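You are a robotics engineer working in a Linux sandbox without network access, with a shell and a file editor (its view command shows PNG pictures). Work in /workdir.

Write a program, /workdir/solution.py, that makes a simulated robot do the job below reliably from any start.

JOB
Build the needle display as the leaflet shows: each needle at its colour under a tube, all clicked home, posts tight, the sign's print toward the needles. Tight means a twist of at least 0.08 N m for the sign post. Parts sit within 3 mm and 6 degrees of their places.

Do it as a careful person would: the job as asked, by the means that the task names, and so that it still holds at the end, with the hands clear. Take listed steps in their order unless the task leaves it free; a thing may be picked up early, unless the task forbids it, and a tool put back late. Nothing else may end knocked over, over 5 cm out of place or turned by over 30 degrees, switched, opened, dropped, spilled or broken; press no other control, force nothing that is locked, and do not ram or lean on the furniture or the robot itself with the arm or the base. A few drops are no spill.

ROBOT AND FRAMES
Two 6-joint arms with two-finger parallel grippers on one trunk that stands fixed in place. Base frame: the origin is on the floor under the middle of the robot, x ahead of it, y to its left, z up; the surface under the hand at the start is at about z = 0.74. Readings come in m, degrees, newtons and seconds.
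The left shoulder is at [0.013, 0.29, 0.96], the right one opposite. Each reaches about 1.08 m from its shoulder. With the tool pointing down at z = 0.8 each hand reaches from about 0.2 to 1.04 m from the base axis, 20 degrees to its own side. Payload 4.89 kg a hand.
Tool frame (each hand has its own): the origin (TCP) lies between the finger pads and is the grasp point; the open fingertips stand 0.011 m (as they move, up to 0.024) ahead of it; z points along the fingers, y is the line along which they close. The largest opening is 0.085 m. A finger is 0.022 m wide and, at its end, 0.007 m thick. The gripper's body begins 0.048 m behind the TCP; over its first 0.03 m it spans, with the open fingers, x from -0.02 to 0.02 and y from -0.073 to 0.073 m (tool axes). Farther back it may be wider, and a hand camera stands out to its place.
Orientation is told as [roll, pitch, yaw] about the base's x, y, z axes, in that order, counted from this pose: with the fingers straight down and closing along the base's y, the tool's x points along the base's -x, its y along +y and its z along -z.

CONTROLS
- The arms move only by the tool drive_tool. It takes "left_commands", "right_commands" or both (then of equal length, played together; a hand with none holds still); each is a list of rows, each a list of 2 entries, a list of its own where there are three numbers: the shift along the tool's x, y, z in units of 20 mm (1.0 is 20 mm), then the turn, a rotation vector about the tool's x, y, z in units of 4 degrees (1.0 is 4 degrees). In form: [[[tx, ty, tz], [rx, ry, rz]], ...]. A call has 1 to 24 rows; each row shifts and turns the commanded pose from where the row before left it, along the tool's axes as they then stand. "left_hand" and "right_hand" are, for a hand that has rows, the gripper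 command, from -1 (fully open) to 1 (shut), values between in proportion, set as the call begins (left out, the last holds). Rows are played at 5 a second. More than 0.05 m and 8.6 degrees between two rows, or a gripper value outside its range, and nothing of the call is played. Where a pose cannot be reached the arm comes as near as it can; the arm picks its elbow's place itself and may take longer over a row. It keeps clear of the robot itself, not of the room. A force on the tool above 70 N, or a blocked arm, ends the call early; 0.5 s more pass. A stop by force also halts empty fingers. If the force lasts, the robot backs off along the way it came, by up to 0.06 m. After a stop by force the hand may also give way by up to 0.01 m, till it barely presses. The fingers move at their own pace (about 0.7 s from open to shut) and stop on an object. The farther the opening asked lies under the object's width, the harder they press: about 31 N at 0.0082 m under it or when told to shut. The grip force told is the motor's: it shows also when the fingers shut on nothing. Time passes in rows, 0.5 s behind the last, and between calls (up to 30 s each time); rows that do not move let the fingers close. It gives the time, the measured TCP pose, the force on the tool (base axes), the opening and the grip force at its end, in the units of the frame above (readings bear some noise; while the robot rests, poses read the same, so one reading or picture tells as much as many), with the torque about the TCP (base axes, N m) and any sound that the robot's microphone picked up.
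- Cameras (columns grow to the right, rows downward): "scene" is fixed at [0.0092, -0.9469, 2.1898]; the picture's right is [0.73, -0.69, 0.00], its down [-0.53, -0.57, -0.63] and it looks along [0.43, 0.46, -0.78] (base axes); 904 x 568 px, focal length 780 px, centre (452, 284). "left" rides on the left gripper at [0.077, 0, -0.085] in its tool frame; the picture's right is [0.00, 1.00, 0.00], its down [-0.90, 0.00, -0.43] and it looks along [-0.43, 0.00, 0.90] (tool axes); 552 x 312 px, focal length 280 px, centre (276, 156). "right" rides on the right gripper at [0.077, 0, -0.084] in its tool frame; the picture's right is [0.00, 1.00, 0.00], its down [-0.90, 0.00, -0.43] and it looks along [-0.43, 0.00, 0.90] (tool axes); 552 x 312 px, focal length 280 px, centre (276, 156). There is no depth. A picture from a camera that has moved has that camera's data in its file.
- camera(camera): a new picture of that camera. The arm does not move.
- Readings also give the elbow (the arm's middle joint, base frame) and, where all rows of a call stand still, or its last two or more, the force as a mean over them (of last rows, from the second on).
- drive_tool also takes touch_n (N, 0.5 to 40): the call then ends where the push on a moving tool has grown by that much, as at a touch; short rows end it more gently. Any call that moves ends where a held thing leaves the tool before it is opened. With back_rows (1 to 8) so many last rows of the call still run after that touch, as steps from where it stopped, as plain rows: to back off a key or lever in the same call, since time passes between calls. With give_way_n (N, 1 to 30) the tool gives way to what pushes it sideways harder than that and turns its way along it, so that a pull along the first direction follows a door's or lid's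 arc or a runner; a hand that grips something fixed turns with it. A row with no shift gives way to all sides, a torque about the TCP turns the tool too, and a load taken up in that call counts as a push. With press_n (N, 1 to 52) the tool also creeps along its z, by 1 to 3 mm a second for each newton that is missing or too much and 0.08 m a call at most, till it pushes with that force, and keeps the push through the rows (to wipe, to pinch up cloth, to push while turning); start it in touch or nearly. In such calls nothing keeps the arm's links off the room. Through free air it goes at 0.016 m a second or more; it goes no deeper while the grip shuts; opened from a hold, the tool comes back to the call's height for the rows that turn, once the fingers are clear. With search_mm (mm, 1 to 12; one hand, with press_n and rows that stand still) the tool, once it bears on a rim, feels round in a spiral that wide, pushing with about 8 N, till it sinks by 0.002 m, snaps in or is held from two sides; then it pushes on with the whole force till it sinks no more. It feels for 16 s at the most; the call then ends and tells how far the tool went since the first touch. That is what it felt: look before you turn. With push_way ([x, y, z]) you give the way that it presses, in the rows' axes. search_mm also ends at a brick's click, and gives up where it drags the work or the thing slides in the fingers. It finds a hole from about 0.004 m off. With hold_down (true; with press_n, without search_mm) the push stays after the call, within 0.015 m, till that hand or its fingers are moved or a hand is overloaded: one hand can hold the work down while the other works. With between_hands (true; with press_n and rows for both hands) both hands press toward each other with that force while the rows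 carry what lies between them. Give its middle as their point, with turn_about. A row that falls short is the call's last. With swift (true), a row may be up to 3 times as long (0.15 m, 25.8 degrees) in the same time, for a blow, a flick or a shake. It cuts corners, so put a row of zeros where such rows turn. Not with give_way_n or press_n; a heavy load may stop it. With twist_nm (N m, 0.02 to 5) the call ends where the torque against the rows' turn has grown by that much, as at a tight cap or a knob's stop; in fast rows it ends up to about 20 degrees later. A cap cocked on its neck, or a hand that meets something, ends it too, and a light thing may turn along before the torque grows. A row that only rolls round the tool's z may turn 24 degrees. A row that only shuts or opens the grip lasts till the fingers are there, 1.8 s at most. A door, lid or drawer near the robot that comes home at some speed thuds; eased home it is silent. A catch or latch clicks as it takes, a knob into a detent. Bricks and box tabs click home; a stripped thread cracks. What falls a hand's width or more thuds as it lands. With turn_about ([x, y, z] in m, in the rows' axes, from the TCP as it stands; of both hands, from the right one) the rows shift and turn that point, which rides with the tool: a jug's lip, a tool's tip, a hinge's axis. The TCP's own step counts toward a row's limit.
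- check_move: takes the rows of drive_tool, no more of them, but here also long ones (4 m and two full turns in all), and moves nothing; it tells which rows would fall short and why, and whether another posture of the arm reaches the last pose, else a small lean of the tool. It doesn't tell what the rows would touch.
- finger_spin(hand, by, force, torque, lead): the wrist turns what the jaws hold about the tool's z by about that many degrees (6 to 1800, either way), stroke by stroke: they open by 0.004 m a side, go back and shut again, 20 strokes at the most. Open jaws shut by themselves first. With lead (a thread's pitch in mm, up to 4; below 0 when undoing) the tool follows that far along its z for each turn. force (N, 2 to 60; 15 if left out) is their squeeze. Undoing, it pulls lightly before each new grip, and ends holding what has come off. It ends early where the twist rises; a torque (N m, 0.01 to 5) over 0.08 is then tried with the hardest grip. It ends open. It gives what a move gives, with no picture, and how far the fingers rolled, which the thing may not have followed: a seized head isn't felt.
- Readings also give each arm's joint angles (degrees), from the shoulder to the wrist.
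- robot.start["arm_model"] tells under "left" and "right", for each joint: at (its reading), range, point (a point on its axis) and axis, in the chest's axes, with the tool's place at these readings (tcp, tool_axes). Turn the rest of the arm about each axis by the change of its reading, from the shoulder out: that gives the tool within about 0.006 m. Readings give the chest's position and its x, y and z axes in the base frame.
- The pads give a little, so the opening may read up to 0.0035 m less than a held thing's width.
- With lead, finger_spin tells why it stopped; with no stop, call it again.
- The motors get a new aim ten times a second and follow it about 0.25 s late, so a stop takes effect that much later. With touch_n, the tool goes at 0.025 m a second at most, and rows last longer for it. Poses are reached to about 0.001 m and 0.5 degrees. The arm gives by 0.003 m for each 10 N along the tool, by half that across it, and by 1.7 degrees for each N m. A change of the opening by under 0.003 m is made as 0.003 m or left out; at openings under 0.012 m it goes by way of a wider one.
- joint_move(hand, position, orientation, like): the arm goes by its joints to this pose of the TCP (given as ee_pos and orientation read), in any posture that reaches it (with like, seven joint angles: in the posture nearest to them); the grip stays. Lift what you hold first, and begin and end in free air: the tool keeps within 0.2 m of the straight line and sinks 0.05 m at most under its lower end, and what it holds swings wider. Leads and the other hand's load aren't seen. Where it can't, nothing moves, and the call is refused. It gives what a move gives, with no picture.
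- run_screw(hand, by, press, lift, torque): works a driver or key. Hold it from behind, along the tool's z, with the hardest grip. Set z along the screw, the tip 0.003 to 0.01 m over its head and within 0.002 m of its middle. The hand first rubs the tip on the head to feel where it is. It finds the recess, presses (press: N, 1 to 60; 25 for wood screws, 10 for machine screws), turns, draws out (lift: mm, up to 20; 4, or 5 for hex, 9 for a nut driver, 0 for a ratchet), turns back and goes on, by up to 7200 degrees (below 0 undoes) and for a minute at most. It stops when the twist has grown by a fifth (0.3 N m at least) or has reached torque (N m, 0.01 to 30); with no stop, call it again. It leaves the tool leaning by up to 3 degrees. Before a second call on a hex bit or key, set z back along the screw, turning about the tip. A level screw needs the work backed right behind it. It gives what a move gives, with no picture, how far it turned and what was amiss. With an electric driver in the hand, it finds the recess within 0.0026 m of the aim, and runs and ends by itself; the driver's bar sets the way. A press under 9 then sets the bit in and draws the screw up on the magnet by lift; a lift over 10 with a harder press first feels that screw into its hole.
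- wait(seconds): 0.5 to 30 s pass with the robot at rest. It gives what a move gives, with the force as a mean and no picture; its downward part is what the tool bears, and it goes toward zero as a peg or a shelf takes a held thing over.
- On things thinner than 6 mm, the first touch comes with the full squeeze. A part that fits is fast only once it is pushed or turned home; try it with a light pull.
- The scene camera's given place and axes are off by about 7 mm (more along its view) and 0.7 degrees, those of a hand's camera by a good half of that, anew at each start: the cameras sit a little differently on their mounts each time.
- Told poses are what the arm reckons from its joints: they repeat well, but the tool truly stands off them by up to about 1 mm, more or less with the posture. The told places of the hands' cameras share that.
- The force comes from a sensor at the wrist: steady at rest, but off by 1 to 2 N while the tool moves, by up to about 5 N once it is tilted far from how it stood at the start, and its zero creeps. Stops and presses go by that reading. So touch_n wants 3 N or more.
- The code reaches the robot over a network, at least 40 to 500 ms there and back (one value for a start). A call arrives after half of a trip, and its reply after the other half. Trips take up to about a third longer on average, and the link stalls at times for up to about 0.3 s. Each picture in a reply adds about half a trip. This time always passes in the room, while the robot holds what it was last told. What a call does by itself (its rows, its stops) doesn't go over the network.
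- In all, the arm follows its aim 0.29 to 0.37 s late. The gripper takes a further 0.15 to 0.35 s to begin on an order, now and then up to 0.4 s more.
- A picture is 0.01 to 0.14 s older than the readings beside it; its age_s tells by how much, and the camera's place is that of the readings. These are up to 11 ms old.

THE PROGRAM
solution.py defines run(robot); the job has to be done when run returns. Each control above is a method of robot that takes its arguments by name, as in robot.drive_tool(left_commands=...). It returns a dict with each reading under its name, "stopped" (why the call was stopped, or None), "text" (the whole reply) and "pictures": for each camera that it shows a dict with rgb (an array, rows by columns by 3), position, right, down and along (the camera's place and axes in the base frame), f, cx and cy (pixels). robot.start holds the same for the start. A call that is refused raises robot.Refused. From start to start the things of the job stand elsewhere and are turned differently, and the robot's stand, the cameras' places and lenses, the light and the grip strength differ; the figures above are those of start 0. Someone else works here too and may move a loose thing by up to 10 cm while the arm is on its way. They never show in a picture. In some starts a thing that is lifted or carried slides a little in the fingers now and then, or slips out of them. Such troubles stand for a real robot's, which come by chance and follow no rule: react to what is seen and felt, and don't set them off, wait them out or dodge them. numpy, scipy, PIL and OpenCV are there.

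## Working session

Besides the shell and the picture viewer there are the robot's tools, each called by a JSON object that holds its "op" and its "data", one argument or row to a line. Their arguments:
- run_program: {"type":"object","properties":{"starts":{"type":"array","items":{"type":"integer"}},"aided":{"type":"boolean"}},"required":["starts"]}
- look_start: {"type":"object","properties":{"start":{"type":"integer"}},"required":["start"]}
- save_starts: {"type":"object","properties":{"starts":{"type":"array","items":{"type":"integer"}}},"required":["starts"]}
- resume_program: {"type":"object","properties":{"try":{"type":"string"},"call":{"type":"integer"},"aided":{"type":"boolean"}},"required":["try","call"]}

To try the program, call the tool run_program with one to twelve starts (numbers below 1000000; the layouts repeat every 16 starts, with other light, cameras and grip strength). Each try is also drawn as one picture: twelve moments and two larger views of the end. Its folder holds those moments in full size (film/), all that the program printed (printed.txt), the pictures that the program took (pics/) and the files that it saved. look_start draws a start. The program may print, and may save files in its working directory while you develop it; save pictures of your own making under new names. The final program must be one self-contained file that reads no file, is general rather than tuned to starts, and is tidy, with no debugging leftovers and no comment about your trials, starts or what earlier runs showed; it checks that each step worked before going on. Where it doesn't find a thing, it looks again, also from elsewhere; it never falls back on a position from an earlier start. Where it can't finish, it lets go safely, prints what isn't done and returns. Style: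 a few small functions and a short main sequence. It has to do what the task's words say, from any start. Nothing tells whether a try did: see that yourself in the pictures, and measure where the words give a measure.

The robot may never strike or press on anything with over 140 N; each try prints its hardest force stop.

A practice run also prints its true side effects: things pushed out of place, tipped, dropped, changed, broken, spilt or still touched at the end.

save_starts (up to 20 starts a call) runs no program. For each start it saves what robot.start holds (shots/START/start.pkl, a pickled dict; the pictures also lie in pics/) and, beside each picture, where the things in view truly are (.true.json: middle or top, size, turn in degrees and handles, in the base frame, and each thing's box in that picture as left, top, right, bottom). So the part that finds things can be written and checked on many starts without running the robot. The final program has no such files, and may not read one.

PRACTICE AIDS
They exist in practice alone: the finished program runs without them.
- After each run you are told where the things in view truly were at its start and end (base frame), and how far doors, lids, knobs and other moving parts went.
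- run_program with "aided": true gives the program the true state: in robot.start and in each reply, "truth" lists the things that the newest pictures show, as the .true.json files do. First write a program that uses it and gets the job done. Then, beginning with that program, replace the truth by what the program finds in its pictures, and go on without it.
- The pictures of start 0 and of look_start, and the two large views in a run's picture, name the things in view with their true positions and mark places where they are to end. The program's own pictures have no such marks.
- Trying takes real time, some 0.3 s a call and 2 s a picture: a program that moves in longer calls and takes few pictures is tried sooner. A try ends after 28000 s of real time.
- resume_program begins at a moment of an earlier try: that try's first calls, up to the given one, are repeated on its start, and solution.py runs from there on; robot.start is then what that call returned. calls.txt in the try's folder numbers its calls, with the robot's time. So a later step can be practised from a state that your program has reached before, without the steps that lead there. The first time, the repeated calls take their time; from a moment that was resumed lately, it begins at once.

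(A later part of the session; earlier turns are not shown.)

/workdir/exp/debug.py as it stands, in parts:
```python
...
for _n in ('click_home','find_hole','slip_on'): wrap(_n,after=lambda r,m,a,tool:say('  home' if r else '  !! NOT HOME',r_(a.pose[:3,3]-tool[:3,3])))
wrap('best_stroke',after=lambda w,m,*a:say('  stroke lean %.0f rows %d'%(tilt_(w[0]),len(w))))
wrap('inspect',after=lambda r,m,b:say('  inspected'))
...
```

{"op": "run_program", "data": {
  "starts": [128,129,130,136,121,118],
  "aided": true
}}

```text
start 128: the program ran to its end; ended at 1708 s after 703 calls; force stops 0; side effects: none; picture: runs/036_start128/film.png
truly, at the start (base frame, m): header sign middle [0.705, -0.053, 0.757], turned -76.0 degrees; white sample needle middle [0.84, 0.243, 0.779], turned -83.0 degrees; pink sample needle middle [0.787, 0.214, 0.779], turned -83.0 degrees; yellow sample needle middle [0.845, 0.198, 0.779], turned -83.0 degrees; green sample needle middle [0.776, 0.304, 0.779], turned -83.0 degrees; blue sample needle middle [0.792, 0.17, 0.779], turned -83.0 degrees; purple sample needle middle [0.781, 0.259, 0.779], turned -83.0 degrees; orange sample needle middle [0.835, 0.288, 0.779], turned -83.0 degrees; cover tube middle [0.677, -0.341, 0.752], turned -166.0 degrees; cover tube middle [0.634, -0.391, 0.752], turned -15.0 degrees; cover tube middle [0.689, -0.477, 0.752], turned 179.0 degrees; cover tube middle [0.663, -0.512, 0.752], turned 179.0 degrees; cover tube middle [0.782, -0.288, 0.752], turned 46.0 degrees; cover tube middle [0.799, -0.387, 0.764], turned 99.0 degrees; cover tube middle [0.796, -0.495, 0.764], turned -120.0 degrees; sign post middle [0.954, -0.354, 0.805], turned -69.0 degrees
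truly, at the end (base frame, m): header sign middle [0.875, -0.101, 0.876], turned -91.0 degrees; white sample needle middle [0.835, 0.026, 0.799], turned -90.0 degrees; pink sample needle middle [0.835, -0.016, 0.799], turned -94.0 degrees; yellow sample needle middle [0.834, -0.058, 0.799], turned -133.0 degrees; green sample needle middle [0.834, -0.1, 0.799], turned -101.0 degrees; blue sample needle middle [0.833, -0.142, 0.799], turned -133.0 degrees; purple sample needle middle [0.833, -0.184, 0.799], turned -52.0 degrees; cover tube middle [0.833, -0.142, 0.802], turned -76.0 degrees; cover tube middle [0.835, -0.016, 0.802], turned -131.0 degrees; cover tube middle [0.832, -0.226, 0.802], turned -170.0 degrees; cover tube middle [0.833, -0.184, 0.802], turned -120.0 degrees; cover tube middle [0.835, 0.026, 0.802], turned -121.0 degrees; cover tube middle [0.834, -0.058, 0.802], turned -90.0 degrees; cover tube middle [0.834, -0.1, 0.802], turned -91.0 degrees; sign post middle [0.877, 0.058, 0.815], turned -39.0 degrees; sign post middle [0.874, -0.258, 0.815], turned -50.0 degrees
Setback: a part is not where it was.
cpu 359 rss 349

start 129: the program ran to its end; ended at 1954 s after 752 calls; force stops 0; side effects: none; picture: runs/036_start129/film.png
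truly, at the start (base frame, m): header sign middle [0.62, -0.054, 0.757], turned 92.0 degrees; white sample needle middle [0.903, 0.409, 0.779], turned -92.0 degrees; pink sample needle middle [0.846, 0.389, 0.779], turned -92.0 degrees; yellow sample needle middle [0.902, 0.364, 0.779], turned -92.0 degrees; green sample needle middle [0.85, 0.479, 0.779], turned -92.0 degrees; blue sample needle middle [0.845, 0.344, 0.779], turned -92.0 degrees; purple sample needle middle [0.848, 0.434, 0.779], turned -92.0 degrees; orange sample needle middle [0.905, 0.454, 0.779], turned -92.0 degrees; cover tube middle [0.695, -0.157, 0.764], turned -112.0 degrees; cover tube middle [0.702, -0.222, 0.789], turned -80.0 degrees; cover tube middle [0.748, -0.322, 0.764], turned 170.0 degrees; cover tube middle [0.754, -0.429, 0.752], turned 158.0 degrees; cover tube middle [0.799, -0.167, 0.759], turned 128.0 degrees; cover tube middle [0.816, -0.218, 0.759], turned 143.0 degrees; cover tube middle [0.793, -0.305, 0.764], turned 164.0 degrees; sign post middle [0.864, -0.171, 0.805], turned -80.0 degrees
truly, at the end (base frame, m): header sign middle [0.878, 0.051, 0.876], turned -90.0 degrees; white sample needle middle [0.836, 0.177, 0.799], turned -123.0 degrees; pink sample needle middle [0.836, 0.135, 0.799], turned -120.0 degrees; yellow sample needle middle [0.836, 0.093, 0.799], turned -130.0 degrees; green sample needle middle [0.836, 0.051, 0.799], turned -125.0 degrees; blue sample needle middle [0.836, 0.009, 0.799], turned -125.0 degrees; purple sample needle middle [0.836, -0.033, 0.799], turned 171.0 degrees; orange sample needle middle [0.836, -0.075, 0.799], turned -60.0 degrees; cover tube middle [0.836, -0.075, 0.802], turned -120.0 degrees; cover tube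 middle [0.836, 0.177, 0.802], turned -46.0 degrees; cover tube middle [0.836, 0.009, 0.802], turned -120.0 degrees; cover tube middle [0.836, 0.135, 0.802], turned -103.0 degrees; cover tube middle [0.836, -0.033, 0.802], turned -179.0 degrees; cover tube middle [0.836, 0.051, 0.802], turned -33.0 degrees; cover tube middle [0.836, 0.093, 0.802], turned -105.0 degrees; sign post middle [0.878, -0.107, 0.815], turned -80.0 degrees
Setback: a part slipped out of the fingers.
Setback: a part slipped out of the fingers.
cpu 385 rss 350

start 130: the program ran to its end; ended at 1913 s after 761 calls; force stops 0; side effects: none; picture: runs/036_start130/film.png
truly, at the start (base frame, m): header sign middle [0.708, 0.022, 0.757], turned -78.0 degrees; white sample needle middle [0.903, 0.401, 0.779], turned -70.0 degrees; pink sample needle middle [0.859, 0.36, 0.779], turned -70.0 degrees; yellow sample needle middle [0.919, 0.358, 0.779], turned -70.0 degrees; green sample needle middle [0.827, 0.445, 0.779], turned -70.0 degrees; blue sample needle middle [0.874, 0.318, 0.779], turned -70.0 degrees; purple sample needle middle [0.843, 0.402, 0.779], turned -70.0 degrees; orange sample needle middle [0.888, 0.443, 0.779], turned -70.0 degrees; cover tube middle [0.724, -0.164, 0.752], turned 103.0 degrees; cover tube middle [0.721, -0.2, 0.752], turned -61.0 degrees; cover tube middle [0.782, -0.288, 0.789], turned -90.0 degrees; cover tube middle [0.708, -0.319, 0.752], turned -34.0 degrees; cover tube middle [0.836, -0.16, 0.762], turned -14.0 degrees; cover tube middle [0.904, -0.242, 0.761], turned 158.0 degrees; cover tube middle [0.887, -0.289, 0.752], turned 0.0 degrees; sign post middle [0.95, -0.22, 0.805], turned -90.0 degrees
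truly, at the end (base frame, m): header sign middle [0.926, 0.049, 0.876], turned -90.0 degrees; white sample needle middle [0.885, 0.175, 0.799], turned -95.0 degrees; pink sample needle middle [0.885, 0.133, 0.799], turned -86.0 degrees; yellow sample needle middle [0.884, 0.091, 0.799], turned -120.0 degrees; green sample needle middle [0.884, 0.049, 0.799], turned -96.0 degrees; blue sample needle middle [0.884, 0.007, 0.799], turned -119.0 degrees; purple sample needle middle [0.884, -0.035, 0.799], turned -39.0 degrees; orange sample needle middle [0.884, -0.077, 0.799], turned -115.0 degrees; cover tube middle [0.884, 0.007, 0.802], turned 164.0 degrees; cover tube middle [0.884, -0.035, 0.802], turned 91.0 degrees; cover tube middle [0.885, 0.175, 0.802], turned -55.0 degrees; cover tube middle [0.885, 0.133, 0.802], turned 45.0 degrees; cover tube middle [0.884, 0.091, 0.802], turned 15.0 degrees; cover tube middle [0.884, 0.049, 0.802], turned -122.0 degrees; cover tube middle [0.884, -0.077, 0.802], turned 150.0 degrees; sign post middle [0.925, -0.109, 0.815], turned -70.0 degrees
Setback: the fingers did not get hold of a part.
cpu 331 rss 352

start 136: the program ran to its end; ended at 1441 s after 600 calls; force stops 0; side effects: none; picture: runs/036_start136/film.png
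truly, at the start (base frame, m): header sign middle [0.735, -0.01, 0.757], turned 92.0 degrees; white sample needle middle [0.935, 0.283, 0.779], turned -87.0 degrees; pink sample needle middle [0.88, 0.258, 0.779], turned -87.0 degrees; yellow sample needle middle [0.937, 0.238, 0.779], turned -87.0 degrees; green sample needle middle [0.876, 0.348, 0.779], turned -87.0 degrees; blue sample needle middle [0.882, 0.213, 0.779], turned -87.0 degrees; purple sample needle middle [0.878, 0.303, 0.779], turned -87.0 degrees; orange sample needle middle [0.933, 0.328, 0.779], turned -87.0 degrees; cover tube middle [0.737, -0.248, 0.752], turned -49.0 degrees; cover tube middle [0.691, -0.328, 0.752], turned -72.0 degrees; cover tube middle [0.701, -0.447, 0.752], turned 26.0 degrees; cover tube middle [0.746, -0.521, 0.752], turned -58.0 degrees; cover tube middle [0.83, -0.302, 0.764], turned -42.0 degrees; cover tube middle [0.856, -0.367, 0.789], turned -87.0 degrees; cover tube middle [0.87, -0.492, 0.752], turned -105.0 degrees; sign post middle [0.947, -0.275, 0.805], turned -68.0 degrees
truly, at the end (base frame, m): header sign middle [0.926, -0.049, 0.876], turned -90.0 degrees; white sample needle middle [0.883, 0.076, 0.799], turned -101.0 degrees; pink sample needle middle [0.883, 0.034, 0.799], turned -103.0 degrees; yellow sample needle middle [0.883, -0.008, 0.799], turned -118.0 degrees; green sample needle middle [0.883, -0.05, 0.799], turned -103.0 degrees; blue sample needle middle [0.883, -0.092, 0.799], turned -136.0 degrees; purple sample needle middle [0.883, -0.134, 0.799], turned -117.0 degrees; orange sample needle middle [0.883, -0.176, 0.799], turned -71.0 degrees; cover tube middle [0.883, -0.05, 0.802], turned 121.0 degrees; cover tube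 middle [0.883, 0.034, 0.802], turned -105.0 degrees; cover tube middle [0.883, -0.092, 0.802], turned -106.0 degrees; cover tube middle [0.883, -0.008, 0.802], turned -104.0 degrees; cover tube middle [0.883, -0.176, 0.802], turned -120.0 degrees; cover tube middle [0.883, 0.076, 0.802], turned -57.0 degrees; cover tube middle [0.883, -0.134, 0.802], turned 151.0 degrees; sign post middle [0.925, 0.108, 0.815], turned -49.0 degrees
cpu 179 rss 351

start 121: the program ran to its end; ended at 2195 s after 917 calls; force stops 0; side effects: none; picture: runs/036_start121/film.png
truly, at the start (base frame, m): header sign middle [0.642, 0.091, 0.757], turned 85.0 degrees; white sample needle middle [0.768, 0.383, 0.779], turned -95.0 degrees; pink sample needle middle [0.71, 0.365, 0.779], turned -95.0 degrees; yellow sample needle middle [0.764, 0.338, 0.779], turned -95.0 degrees; green sample needle middle [0.718, 0.455, 0.779], turned -95.0 degrees; blue sample needle middle [0.707, 0.32, 0.779], turned -95.0 degrees; purple sample needle middle [0.714, 0.41, 0.779], turned -95.0 degrees; orange sample needle middle [0.772, 0.427, 0.779], turned -95.0 degrees; cover tube middle [0.72, -0.119, 0.752], turned -84.0 degrees; cover tube middle [0.756, -0.293, 0.789], turned -60.0 degrees; cover tube middle [0.778, -0.332, 0.789], turned -60.0 degrees; cover tube middle [0.668, -0.307, 0.752], turned 79.0 degrees; cover tube middle [0.817, -0.168, 0.752], turned 4.0 degrees; cover tube middle [0.872, -0.261, 0.76], turned 108.0 degrees; cover tube middle [0.824, -0.357, 0.764], turned 8.0 degrees; sign post middle [0.89, -0.189, 0.805], turned -60.0 degrees
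truly, at the end (base frame, m): header sign middle [0.878, 0.048, 0.876], turned -90.0 degrees; white sample needle middle [0.835, 0.175, 0.799], turned -150.0 degrees; pink sample needle middle [0.835, 0.133, 0.799], turned -126.0 degrees; yellow sample needle middle [0.835, 0.091, 0.799], turned -126.0 degrees; green sample needle middle [0.835, 0.049, 0.799], turned -126.0 degrees; blue sample needle middle [0.835, 0.007, 0.799], turned -119.0 degrees; purple sample needle middle [0.835, -0.035, 0.799], turned 173.0 degrees; orange sample needle middle [0.835, -0.077, 0.799], turned -109.0 degrees; cover tube middle [0.835, 0.091, 0.802], turned -105.0 degrees; cover tube middle [0.835, 0.175, 0.802], turned -15.0 degrees; cover tube middle [0.835, 0.133, 0.802], turned -15.0 degrees; cover tube middle [0.835, 0.049, 0.802], turned -112.0 degrees; cover tube middle [0.835, 0.007, 0.802], turned -150.0 degrees; cover tube middle [0.835, -0.077, 0.802], turned 179.0 degrees; cover tube middle [0.835, -0.035, 0.802], turned -82.0 degrees; sign post middle [0.877, -0.109, 0.815], turned -45.0 degrees
Setback: a part slipped out of the fingers.
Setback: the fingers did not get hold of a part.
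Setback: a part slipped out of the fingers.
Setback: the purple tube did not go into its seat.
cpu 368 rss 496

start 118: the program ran to its end; ended at 1711 s after 670 calls; force stops 0; side effects: none; picture: runs/036_start118/film.png
truly, at the start (base frame, m): header sign middle [0.669, 0.02, 0.757], turned 90.0 degrees; white sample needle middle [0.836, 0.267, 0.779], turned -104.0 degrees; pink sample needle middle [0.776, 0.259, 0.779], turned -104.0 degrees; yellow sample needle middle [0.825, 0.224, 0.779], turned -104.0 degrees; green sample needle middle [0.798, 0.347, 0.779], turned -104.0 degrees; blue sample needle middle [0.765, 0.216, 0.779], turned -104.0 degrees; purple sample needle middle [0.787, 0.303, 0.779], turned -104.0 degrees; orange sample needle middle [0.847, 0.311, 0.779], turned -104.0 degrees; cover tube middle [0.792, -0.27, 0.752], turned -135.0 degrees; cover tube middle [0.694, -0.363, 0.752], turned -169.0 degrees; cover tube middle [0.666, -0.421, 0.752], turned 144.0 degrees; cover tube middle [0.745, -0.536, 0.752], turned -126.0 degrees; cover tube middle [0.881, -0.354, 0.752], turned 170.0 degrees; cover tube middle [0.81, -0.401, 0.789], turned -95.0 degrees; cover tube middle [0.857, -0.472, 0.752], turned -19.0 degrees; sign post middle [0.931, -0.296, 0.805], turned -94.0 degrees
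truly, at the end (base frame, m): header sign middle [0.878, -0.049, 0.876], turned -90.0 degrees; white sample needle middle [0.835, 0.076, 0.799], turned -122.0 degrees; pink sample needle middle [0.836, 0.034, 0.799], turned -125.0 degrees; yellow sample needle middle [0.836, -0.008, 0.799], turned -123.0 degrees; green sample needle middle [0.836, -0.05, 0.799], turned -139.0 degrees; blue sample needle middle [0.836, -0.092, 0.799], turned -140.0 degrees; purple sample needle middle [0.836, -0.134, 0.799], turned 172.0 degrees; orange sample needle middle [0.836, -0.176, 0.799], turned -117.0 degrees; cover tube middle [0.836, -0.134, 0.802], turned -118.0 degrees; cover tube middle [0.836, -0.008, 0.802], turned -105.0 degrees; cover tube middle [0.836, 0.034, 0.802], turned -122.0 degrees; cover tube middle [0.836, -0.05, 0.802], turned 32.0 degrees; cover tube middle [0.836, -0.176, 0.802], turned 1.0 degrees; cover tube middle [0.835, 0.076, 0.802], turned -44.0 degrees; cover tube middle [0.836, -0.092, 0.802], turned -105.0 degrees; sign post middle [0.877, 0.108, 0.815], turned -64.0 degrees
Setback: a part is not where it was.
cpu 264 rss 353
```

```bash
cd /workdir; for d in runs/036*; do echo $d $(grep -o "heard: .*" $d/log.txt | sort | uniq -c | tr '\n' ';'); done; python3 brief.py runs/036* | cut -c1-200 | grep -E "^==|!!|T [LR][_|]|siS|P [LR][_|]" | sed 's/stroke lean//; s/T\. //g'
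```

```text
runs/036_start118 14 heard: snap;
runs/036_start121 14 heard: snap;
runs/036_start128 14 heard: snap;
runs/036_start129 14 heard: snap;
runs/036_start130 14 heard: snap;
runs/036_start136 14 heard: snap;
== runs/036_start118
#209 whT R|15 m7.4 c.49[-0,0,0] h[-1,-1,0] t11.0 S?-5.7 P* H[-0.6,0.3,-1.9] 
#238 piT R_38 m7.1 c.57[-1,-0,0] h[1,0,-1] t12.9 S-8.5* H[1.1,1.5,-1.6] 
#259 yeT R_45 m7.0 c.63[-1,-1,0] h[1,0,0] t6.3 P* H[1.0,0.5,-1.1] 
#278 grT R_45 m6.9 c.60[-1,-1,0] h[0,-0,1] t6.8 P* H[0.8,0.8,-0.7] 
#302 blT R_52 m4.0 c.62[-0,-1,0]RE 
#323 blT R_38 m6.9 
!! #329 look_closely a part is not where it was 
#377 blT R_38 m6.9 c.61[-1,1,0] h[1,0,0] t11.4 S?-5.5 P* H[0.9,0.6,-1.3] 
#420 puT R_45 m6.9 c.65[-1,-1,0] h[1,1,-0] t10.0 S-5.8* H[-0.2,1.2,-1.8] 
#464 orT R_52 m6.2 c.64[-0,-0,0] h[0,0,2] t13.0 S?-6.4 P* H[1.7,0.5,-0.9] 
#495 leP R|25 m7.3 c.64[-0,-1,-0] h[0,0,1] t13.2 t6.1 H[0.4,0.1,0.3]  0 rows 25 T13 T3 
#572 riP R|15 m7.6 c.63 t13.1 t6.1 H[0.4,-0.3,0.2]  0 rows 25 T15 T2 
#642 siS L|25 m6.8 c.81[-0,1,0] h[-0,-1,0] t20.3 t5.8 t5.7 H[0.2,-0.6,-0.3]
== runs/036_start121
!! #200 pick_up a part slipped out of the fingers 
!! #255 pick_up the fingers did not get hold of a part 
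!! #354 travel a part slipped out of the fingers 
#442 whT R|25 m7.2 c.57[-1,-1,0] h[-0,-0,-0] t5.7 P* H[-0.0,1.3,-1.5] 
#463 piT R|35 m7.1 c.46[-0,-1,0] h[-1,-1,-2] t5.2 P* H[-0.6,0.7,-2.2] 
#488 yeT R_45 m6.9 c.63[0,-1,0] h[-0,0,-2] t9.1 P* H[0.1,1.1,-2.6] 
#508 grT R_38 m6.7 c.59[-0,-1,0] h[-0,0,1] t12.1 S?-6.8 P* H[-0.2,0.5,-1.5] 
#535 blT L_52 m4.1 c.56[-1,0,0] h[1,0,1] t6.6 P* H[0.9,-0.6,-0.7] 
#582 puT R_45 m6.9 c.65[0,-1,0] h[1,3,-2]/5 t35.5 t33.0 
!! NOT HOME [0.1,1.3,27.0] 
!! #601 insert the purple tube did not go into its seat t7.3 
#653 puT R|15 m7.3 c.42[-1,-1,0] h[-1,-1,0] t10.9 S-8.4* H[-0.9,0.3,-3.5] 
#695 orT R_45 m7.0 c.65[-0,-2,0] h[0,-0,-0] t10.5 S?-5.4 P* H[-0.9,0.9,-2.5] 
#723 leP R|35 m7.1 c.61 t12.9 t6.3 H[-0.3,0.8,0.2]  0 rows 25 T12 T3 
#794 riP R|15 m7.5 c.47[0,-1,-0] h[-0,0,-1] t12.6 t10.9 t11.1 t11.1 t6.2 H[0.9,1.2,-0.1]  0 rows 25 T16 T2 
#883 siS L|10 m6.9 c.74[-0,1,0] h[-0,-1,0] t22.3 t21.0 t15.5 t14.6 S-8.2 H[2.5,-2.2,0.2]
== runs/036_start128
#207 whT R_45 m3.9 c.59[-0,-0,0] h[-1,-1,0] t5.9 P* H[-0.3,-0.6,-1.4] 
#233 piT L_38 m5.8 c.56[3,1,0] h[-0,-0,-3] t4.3 P* H[-1.6,-0.4,-2.9] 
#279 yeT R_52 m6.2 
!! #287 look_closely a part is not where it was 
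#336 yeT R_52 m6.7 c.61[0,0,0] h[0,-1,0] t6.4 P* H[-0.2,-1.0,-1.1] 
#377 grT R_52 m6.8 c.60[-0,0,0] h[-0,-1,-1] t4.8 P* H[0.2,-1.1,-2.4] 
#415 blT R_38 m6.7 c.60[-0,0,0] h[0,0,-1] t4.8 P* H[0.2,-0.2,-2.8] 
#457 puT R_52 m6.5 c.63[-0,-0,0] h[-0,-1,-0] t12.3 S?-6.9 P* H[-0.1,-1.5,-1.7] 
#498 orT R_52 m6.5 c.62[-0,0,0] h[0,-1,1] t6.8 P* H[0.4,-0.5,-0.9] 
#524 leP R|15 m7.3 c.70[-0,-0,-0] h[0,-1,-0] t13.1 t6.1 H[0.5,-0.8,0.2]  0 rows 25 T12 T3 
#602 riP R|15 m7.5 c.70 t13.1 t6.3 H[0.4,-0.4,0.4]  0 rows 25 T13 T3 
#676 siS R|10 m7.0 c.81[0,0,-0] h[-0,-1,-0] t6.0 t6.0 H[0.2,-0.5,0.0]
== runs/036_start129
!! #68 travel a part slipped out of the fingers 
!! #233 travel a part slipped out of the fingers 
#324 whT R|25 m7.2 c.44[0,2,0] h[-1,1,0] t10.7 S?-5.1 P* H[-0.8,-0.7,-1.6] 
#351 piT R_45 m6.8 c.62[1,1,0] h[1,0,-1] t12.0 S-7.4* H[-0.5,-2.3,-1.4] 
#374 yeT R_52 m4.7 c.63[1,1,1]RE 
#397 yeT R_38 m6.9 c.61[0,2,0] h[-1,-0,-2] t9.7 S-7.1* H[-1.2,-1.9,-3.4] 
#417 grT R_52 m4.2 c.62[1,1,1] h[-0,-1,-2] t9.3 P* H[-1.2,-1.9,-3.0] 
#457 blT R_45 m6.9 c.62[1,1,0] h[-0,0,1] t12.5 S?-5.8 P* H[-0.9,-0.6,-0.5] 
#497 puT R_45 m6.9 c.61[0,2,0] h[-0,-1,-2] t10.3 S-7.7* H[-0.7,-2.2,-3.4] 
#539 orT R_38 m6.9 c.60[1,2,0] h[-1,-0,-2] t10.7 S-8.3* H[-1.7,-2.1,-3.6] 
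#565 leP R|35 m7.1 c.57 t12.8 t6.2 H[0.0,-0.9,0.0]  0 rows 25 T13 T3 
#641 riP R|15 m7.5 c.58[1,2,-0] h[0,-0,-0] t12.7 t6.1 H[0.5,-1.1,-0.2]  0 rows 25 T9 T3 
#717 siS R|25 m6.8 c.78[1,2,0] h[-0,-1,1] t23.3 t23.3 t23.3 t23.3 S-16.2 H[-0.1,-2.3,1.1]
== runs/036_start130
#215 whT R|35 m7.1 c.53[-0,2,0] h[-0,0,-0] t11.1 S?-6.2 P* H[-0.9,-0.8,-2.2] 
#240 piT R_38 m6.9 c.63[0,1,0] h[-1,-1,1] t11.9 S?-6.8 P* H[0.1,-1.9,-2.3] 
#284 yeT R_52 m6.2 c.63[0,1,0] 
!! #297 pick_up the fingers did not get hold of a part 
#346 yeT R_38 m6.9 c.63[-0,1,0] h[-1,-1,-1] t11.6 S-7.2* H[-1.2,-1.9,-1.6] 
#392 grT R_52 m6.2 c.61[0,1,0] h[0,-0,-0] t12.1 S-7.6* H[-0.4,-1.4,-1.5] 
#453 blT R_52 m6.7 c.63[1,1,0] h[-0,-0,-2] t9.7 S-7.9* H[-0.8,-1.8,-4.2] 
#494 puT R_52 m6.4 c.62[-0,1,0] h[0,-1,-0] t11.4 S?-6.4 P* H[-0.3,-2.0,-2.3] 
#539 orT R_52 m7.0 c.62[1,1,0] h[-0,-0,-1] t10.3 S?-6.5 P* H[-1.0,-1.6,-3.6] 
#569 leP R|45 m7.0 c.72 t13.3 t5.7 H[0.1,-0.8,0.0]  0 rows 25 T14 T3 
#644 riP R|15 m7.5 c.73[0,0,-0] h[0,1,-1] t12.9 t5.9 H[-0.2,-0.7,-0.2]  20 rows 16 T15 T2 
#733 siS L|35 m6.5 c.73[0,-0,0] h[0,-0,0] t21.6 t6.4 t6.8 H[0.4,0.3,0.8]
== runs/036_start136
#202 whT R|15 m7.3 c.41[1,1,0] h[0,-0,-0] t6.0 P* H[-0.8,-1.5,-1.2] 
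#225 piT R_52 m6.6 c.63[1,1,0] h[0,-1,-1] t12.1 S-7.3* H[-0.7,-1.5,-1.2] 
#248 yeT R_52 m6.3 c.60[0,1,0] h[-0,0,-1] t6.1 P* H[-0.2,-0.4,-1.1] 
#266 grT R_52 m6.2 c.61[1,1,0] h[0,-1,-2] t8.7 P* H[-0.7,-1.5,-3.3] 
#288 blT R_52 m6.1 c.62[1,0,0] h[-0,-1,-1] t9.3 P* H[-0.5,-0.8,-2.5] 
#328 puT R_52 m6.5 c.62[0,1,0] h[0,-2,-1] t9.0 P S?-5.2 P* H[-0.8,-1.7,-3.8] 
#367 orT R_52 m6.7 c.63[1,0,0] h[-1,-1,0] t12.8 S-8.3* H[-1.2,-1.4,-1.5] 
#393 leP R|35 m7.2 c.64[0,1,-0] h[-1,-1,0] t12.8 t10.2 t11.4 t6.1 H[-1.6,-2.0,1.6]  10 rows 16 T3 T3 
#497 riP R|15 m7.5 c.69 t13.3 t6.0 H[0.3,-0.8,0.3]  0 rows 25 T12 T3 
#573 siS R|35 m6.6 c.78[1,1,0] h[0,-2,-0] t20.1 t19.4 t7.3 H[0.6,-0.8,1.3]
```

```bash
cd /workdir && cp -r src src_036 && ls && wc -l src/*.py && cat build.sh
```

```text
body.py
brief.py
build.sh
edlib.py
exp
f1.py
f2.py
f3.py
geo.py
lib0.py
lk.py
mont.py
ns
off.py
old
ortho.py
p1.py
p2.py
p3.py
par.sh
pd.py
pics
runs
sh.py
shots
solution.py
src
src_015
src_016
src_018
src_020
src_023
src_031
src_036
src_ok014
start0
sv
t1.py
t10.py
t11.py
t12.py
t13.py
t14.py
t15.py
t16.py
t17.py
t18.py
t19.py
t2.py
t20.py
t21.py
t22.py
t23.py
t24.py
t25.py
t26.py
t27.py
t28.py
t29.py
t3.py
t30.py
t31.py
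t32.py
t33.py
t34.py
t35.py
t36.py
t37.py
t38.py
t39.py
t4.py
t40.py
t41.py
t42.py
t43.py
t5.py
t6.py
t7.py
t8.py
t9.py
v1.py
v10.py
v11.py
v12.py
v13.py
v14.py
v15.py
v16.py
v17.py
v18.py
v19.py
v2.py
v20.py
v3.py
v4.py
v5.py
v6.py
v7.py
v8.py
v9.py
view
wb.py
   88 src/a_core.py
  106 src/b_arm.py
  130 src/c_shapes.py
  164 src/d_view.py
  105 src/e_base.py
  238 src/f_find.py
  183 src/g_bench.py
  169 src/h_pick.py
  376 src/i_job.py
 1559 total
#!/bin/bash
# usage: ./build.sh [experiment.py]
cd /workdir; cat src/*.py $1 > solution.py; python3 -c "import ast;ast.parse(open('solution.py').read())" && wc -l solution.py
```

```bash
cd /workdir && cat src/a_core.py src/b_arm.py src/c_shapes.py
```

```text
"""Builds the needle display: needles, cover tubes, sign posts and the sign, in the leaflet's order."""
import collections
import itertools

import cv2
import numpy as np
from scipy import ndimage
from scipy.optimize import least_squares
from scipy.spatial.transform import Rotation

# Lengths are in metres, angles in degrees, forces in newtons.
TABLE = 0.74
UP = np.array([0.0, 0.0, 1.0])
DOWN = np.diag([-1.0, 1.0, -1.0, 1.0])      # the tool's pose with the fingers straight down


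class Trouble(Exception):
    """A step did not work out."""


# ---------------------------------------------------------------- poses

def unit(v):
    return v / np.linalg.norm(v, axis=-1, keepdims=True)


def grid(*values):
    return np.array(list(itertools.product(*values)))


def shift(*offset):
    pose = np.eye(4)
    pose[:3, 3] = np.ravel(offset)
    return pose


def turn(axes, angles):
    pose = np.eye(4)
    pose[:3, :3] = Rotation.from_euler(axes, angles, degrees=True).as_matrix()
    return pose


def spin(vector):
    pose = np.eye(4)
    pose[:3, :3] = Rotation.from_rotvec(vector).as_matrix()
    return pose


def along(foot, axis):
    """A frame at foot whose z is axis and whose y is level."""
    x, y, z = unit(np.asarray(axis, float))
    return shift(foot) @ turn('yz', [np.degrees(np.arccos(np.clip(z, -1, 1))), np.degrees(np.arctan2(y, x))])


def apply(pose, points):
    return np.asarray(points) @ pose[:3, :3].T + pose[:3, 3]


def raised(pose, height):
    return shift(0, 0, height) @ pose


def backed(tool, distance):
    """A tool pose drawn up so that the pads stay in their planes."""
    return shift(distance * unit(UP - tool[2, 1] * tool[:3, 1])) @ tool


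def inverse(pose):
    return np.linalg.inv(pose)


def apart(a, b):
    """The distance and the angle between two poses."""
    angle = Rotation.from_matrix(a[:3, :3].T @ b[:3, :3]).magnitude()
    return np.linalg.norm(a[:3, 3] - b[:3, 3]), np.degrees(angle)


def near(a, b, distance, angle):
    return np.all(np.less(apart(a, b), (distance, angle)))


def line(a, b, step=0.04, step_angle=8.0):
    """Evenly spaced poses from a (left out) to b."""
    distance, angle = apart(a, b)
    count = max(1, int(np.ceil(max(distance / step, angle / step_angle))))
    vector = Rotation.from_matrix(a[:3, :3].T @ b[:3, :3]).as_rotvec()
    return [shift((b - a)[:3, 3] * t) @ a @ spin(vector * t) for t in np.arange(1, count + 1) / count]


# ---------------------------------------------------------------- the arms

SHOULDER = np.array([0.06, -0.42, 0.96])    # of the right arm; the left arm is its mirror image
UPPER_ARM, FOREARM, SIDE_STEP, WRIST, HAND = 0.425, 0.392, 0.134, 0.1, 0.242
JOINT_LOW = np.array([-100, -60, 16, -55, 22, -170])
JOINT_HIGH = np.array([100, 105, 155, 200, 158, 170])
FULL_OPENING = 0.0852
YIELD = 0.0006                              # how far the tool gives to a newton


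def as_rows(poses):
    """The rows of drive_tool that lead from the first of these poses through the others."""
    steps = [inverse(a) @ b for a, b in zip(poses, poses[1:])]
    return [[list(step[:3, 3] / 0.02), list(Rotation.from_matrix(step[:3, :3]).as_rotvec(degrees=True) / 4)]
            for step in steps]


class Arm:
    """One arm with its gripper and its hand camera."""

    def __init__(self, robot, side, bench):
        self.robot, self.side, self.bench = robot, side, bench
        self.mirror = np.diag([1.0, 1.0 if side == 'right' else -1.0, 1.0, 1.0])
        self.camera_error, self.grey = np.zeros(6), None
        self.held = None            # the part in the fingers, with its pose in the tool's frame
        self.source = None          # the pose in which that part was found
        self.read(robot.start)

    def read(self, reply):
        self.pose = shift(reply[self.side + '_ee_pos']) @ turn('xyz', reply[self.side + '_orientation']) @ DOWN
        self.angles = np.delete(reply[self.side + '_joint angles'], 2)
        self.opening = reply[self.side + '_finger_gap']
        self.force = np.array(reply[self.side + '_wrist_force'])

    def joints(self, pose, slack=0):
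        """The joint angles for a tool pose, elbow up; None where it is out of comfortable reach."""
        x, _, z, tcp = (self.mirror @ pose)[:3].T
        centre = tcp - HAND * z - SHOULDER
        pan = np.arctan2(centre[1], centre[0]) - np.arcsin(min(1.0, SIDE_STEP / np.hypot(*centre[:2])))
        out, across = np.array([np.cos(pan), np.sin(pan), 0]), np.array([-np.sin(pan), np.cos(pan), 0])
        link = unit(np.cross(z, across))
        radius, height = (centre - WRIST * link) @ out, centre[2] - WRIST * link[2]
        bend = np.arccos(np.clip((radius ** 2 + height ** 2 - UPPER_ARM ** 2 - FOREARM ** 2)
                                 / (2 * UPPER_ARM * FOREARM), -1, 1))
        lift = np.arctan2(radius, height) - np.arctan2(FOREARM * np.sin(bend), UPPER_ARM + FOREARM * np.cos(bend))
        angles = np.degrees([pan, lift, bend, lift + bend + np.arctan2(link[2], link @ out),
                             np.arccos(z @ across), np.arctan2(np.cross(x, link) @ z, -link @ x)])
        return angles if np.all((JOINT_LOW - slack < angles) & (angles < JOINT_HIGH + slack)) else None

    def skeleton(self, angles):
        """The tool pose and the chain of points from the elbow to the wrist for these joint angles."""
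        pan, lift, bend, pitch, swing, roll = angles
        frames = [shift(SHOULDER) @ turn('yz', [lift, pan]) @ shift(0, 0, UPPER_ARM)]
        frames.append(frames[-1] @ turn('y', bend) @ shift(0, 0, FOREARM))
        frames.append(frames[-1] @ turn('y', -pitch) @ shift(0, SIDE_STEP, 0))
        frames.append(frames[-1] @ shift(WRIST, 0, 0))
        tool = frames[-1] @ turn('x', 90 - swing) @ DOWN @ turn('z', roll) @ shift(0, 0, HAND)
        return self.mirror @ tool @ self.mirror, np.array([(self.mirror @ f)[:3, 3] for f in frames])

    def drive(self, poses, opening=None, **options):
        """Plays a path of tool poses; tells if it was stopped on the way."""
        if opening is not None:
            options[self.side + '_hand'] = float(np.clip(1 - 2 * opening / FULL_OPENING, -1, 1))
        for first in range(0, len(poses), 24):
            rows = as_rows([self.pose] + poses[first:first + 24])
            reply = self.robot.drive_tool(**{self.side + '_commands': rows}, **options)
            self.read(reply)
            self.bench.clicks += reply['text'].count('snap') - reply['text'].count('pop')
            if 'pop' in reply['text']:
                self.bench.last_pop = self.pose
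            if self.held and 'left the tool' in reply['text']:
                self.grip(0)
            if self.held and self.opening < 0.0012:
                self.part_gone()
                raise Trouble('a part slipped out of the fingers')
            if reply['stopped']:
                return True
        return False

    def move(self, pose, step=0.04, **options):
        return self.drive(line(self.pose, pose, step), **options)

    def settle(self, pose):
        """Moves to a pose and corrects what the joints fall short."""
        for _ in range(4):
            self.move(pose, 0.015)
            if near(self.pose, pose, 0.0005, 0.4):
                break
        if not near(self.pose, pose, 0.003, 2):
            raise Trouble('the arm does not get to its place')

    def relax(self, unloaded):
        """Gives way until the wrist feels about what it felt in free air."""
        for _ in range(3):
            if np.linalg.norm(self.force - unloaded) > 4:
                self.move(shift(0.8 * YIELD * (self.force - unloaded)) @ self.pose)

    def part_gone(self):
        self.bench.released[self.held.kind], self.held = self.pose @ self.held.pose, None

    def grip(self, opening):
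        self.drive([self.pose], opening)

    def look(self):
        return View(self.robot.camera(camera=self.side)['pictures'][self.side], self)


# ---------------------------------------------------------------- shapes

def rim(bottom, top, *half):
    """Points along a prism's edges, each with its stretch of edge and the normals of its two faces."""
    if len(half) == 1:
        angles = np.linspace(0, 2 * np.pi, 16, endpoint=False)
        ring = 1.01 * half[0] * np.stack([np.cos(angles), np.sin(angles), 0 * angles], 1)
    else:
        ring = np.array([[1, -1, 0], [1, 1, 0], [-1, 1, 0], [-1, -1, 0]]) * [*half, 0]
    faces, rows = unit(np.cross(np.roll(ring, -1, 0) - ring, UP)), []
    spacing = max(0.005, max(half) / 20)
    for corner, following, face, before in zip(ring, np.roll(ring, -1, 0), faces, np.roll(faces, 1, 0)):
        for a, b, other in ((corner + bottom * UP, corner + top * UP, before),
                            (corner + bottom * UP, following + bottom * UP, -UP),
                            (corner + top * UP, following + top * UP, UP)):
            count = int(np.ceil(np.linalg.norm(b - a) / spacing))
            rows += [[a + (b - a) * (i + 0.5) / count, (b - a) / count, face, other] for i in range(count)]
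    return np.array(rows).transpose(1, 0, 2)


class Shape:
    """Prisms stacked along z, each (paint, bottom, top, radius) or (paint, bottom, top, half x, half y).

    The first is the one that is easiest to see; its middle is the shape's anchor.
    """

    def __init__(self, *pieces):
        self.pieces = pieces
        self.paint, bottom, top, *half = pieces[0]
        self.anchor, self.half_length, self.radius = (bottom + top) / 2, (top - bottom) / 2, min(half)
        self.length = max(top for _, _, top, *_ in pieces)
        rims = [(paint, rim(*size)) for paint, *size in pieces]
        self.rims = [(paint, edges[:, self.distance(1.001 * edges[0]) > -1e-5]) for paint, edges in rims]
        self.points = np.concatenate([edges[0] for _, edges in self.rims])

    def distance(self, points):
        """How far points, given in the shape's frame, are from it; negative inside."""
        nearest = np.inf
        for _, bottom, top, *half in self.pieces:
            flat = np.hypot(points[..., :1], points[..., 1:2]) if len(half) == 1 else np.abs(points[..., :2])
            gaps = np.concatenate([flat - half, np.abs(points[..., 2:] - (bottom + top) / 2) - (top - bottom) / 2], -1)
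            nearest = np.minimum(nearest, np.linalg.norm(np.maximum(gaps, 0), axis=-1) + np.minimum(gaps.max(-1), 0))
        return nearest


COLOURS = ['white', 'pink', 'yellow', 'green', 'blue', 'purple', 'orange']
SHAPES = {colour: Shape((colour, 0, 0.023, 0.006), ('shaft', 0.026, 0.054, 0.0014)) for colour in COLOURS}
SHAPES['tube'] = Shape(('red', 0.0655, 0.075, 0.0122), ('glass', 0, 0.0655, 0.011))
SHAPES['post'] = Shape(('steel', 0.01, 0.104, 0.008), (None, 0, 0.12, 0.003))
SHAPES['lying post'] = Shape(('sheen', 0.01, 0.104, 0.008), (None, 0, 0.12, 0.003))
SHAPES['sign'] = Shape(('red', 0, 0.034, 0.01, 0.172))
SHAPES['rack'] = Shape(('board', 0, 0.012, 0.09, 0.05))
SHAPES['post board'] = Shape(('board', 0, 0.012, 0.055, 0.025))
SHAPES['studs'] = Shape((None, 0, 0.019, 0.078, 0.038))
SHAPES['peg'] = Shape((None, 0, 0.006, 0.002))
SHAPES['leaflet'] = Shape((None, 0, 0.3, 0.02, 0.215))
LEAST_SCORE = {'board': 0.25, 'tube': 0.36, 'post': 0.42, 'lying post': 0.19, 'sign': 0.42,
               **dict.fromkeys(COLOURS, 0.2)}


class Thing:
    """Something on the table; a needle's kind is its colour."""

    def __init__(self, kind, pose, shape=None, score=0.0):
        self.kind, self.pose, self.score = kind, pose, score
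        self.look = 'lying post' if kind == 'post' and not self.standing else kind
        self.shape = shape or SHAPES[self.look]

    @property
    def anchor(self):
        return apply(self.pose, self.shape.anchor * UP)

    @property
    def standing(self):
        return self.pose[2, 2] > (0.8 if self.kind == 'sign' else 0.95)

    @property
    def rolls(self):
        return not self.standing and self.kind != 'sign'

    @property
    def on_table(self):
        return self.outline[:, 2].max() < TABLE + 2 * self.shape.radius + 0.003

    @property
    def spins(self):
        """The turns about its own z that make no difference to its seat."""
        return [0] if self.kind == 'sign' else range(0, 360, 15)

    @property
    def outline(self):
        return apply(self.pose, self.shape.points)

    @property
    def clarity(self):
        """How clearly it was seen; over 1 it counts as found."""
        return self.score / LEAST_SCORE[self.look]

    def distance(self, points):
        return self.shape.distance((points - self.pose[:3, 3]) @ self.pose[:3, :3])


def tip_reach(opening):
    """How far the fingertips stand ahead of the TCP."""
    return np.sqrt(0.057 ** 2 - (opening / 2 - 0.005) ** 2) - 0.034


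def finger_points(opening):
    """Points on the surface of the finger on the tool's +y side."""
    profile = np.array([[0, -0.038], [0, 0], [0.007, 0], [0.0135, -0.006], [0.0135, -0.028], [0.03, -0.047]])
    profile = profile + [opening / 2, tip_reach(opening)]
    return np.array([[x, *(a + (b - a) * t)] for a, b in zip(profile, profile[1:])
                     for t in np.linspace(0, 1, int(np.linalg.norm(b - a) / 0.006) + 2)[1:]
                     for x in np.linspace(-0.011, 0.011, 4)])


def hand_spheres(opening):
    """Spheres (x, y, z, radius) in the tool's frame that cover the gripper, its throat and its camera."""
    knuckle = [opening / 2 + 0.021, tip_reach(opening) - 0.055]
    side = [[*point, 0] for point in finger_points(opening)]
    side += [[x, opening / 2 + 0.007, tip_reach(opening) - back, 0.0068]
             for x, back in grid((-0.0042, 0.0042), np.arange(0.013, 0.065, 0.007))]
    side += [[x, y, z, 0.012] for y, z in np.linspace(knuckle, [0.058, -0.075], 5) for x in (-0.007, 0.007)]
    side += [[0, 0.025, -0.072, 0.024]]
    middle = [[0, 0, -0.028, 0.012], [0, 0, -0.044, 0.014], [0, 0, -0.072, 0.024], [0.081, 0, -0.1, 0.024],
              [0.05, 0, -0.11, 0.02], [-0.043, 0, -0.095, 0.024], [-0.043, 0, -0.115, 0.024]]
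    middle += [[0, 0, z, 0.044] for z in np.arange(-0.11, -0.26, -0.03)]
    return np.concatenate([side, np.array(side) * [1, -1, 1, 1], middle])
```

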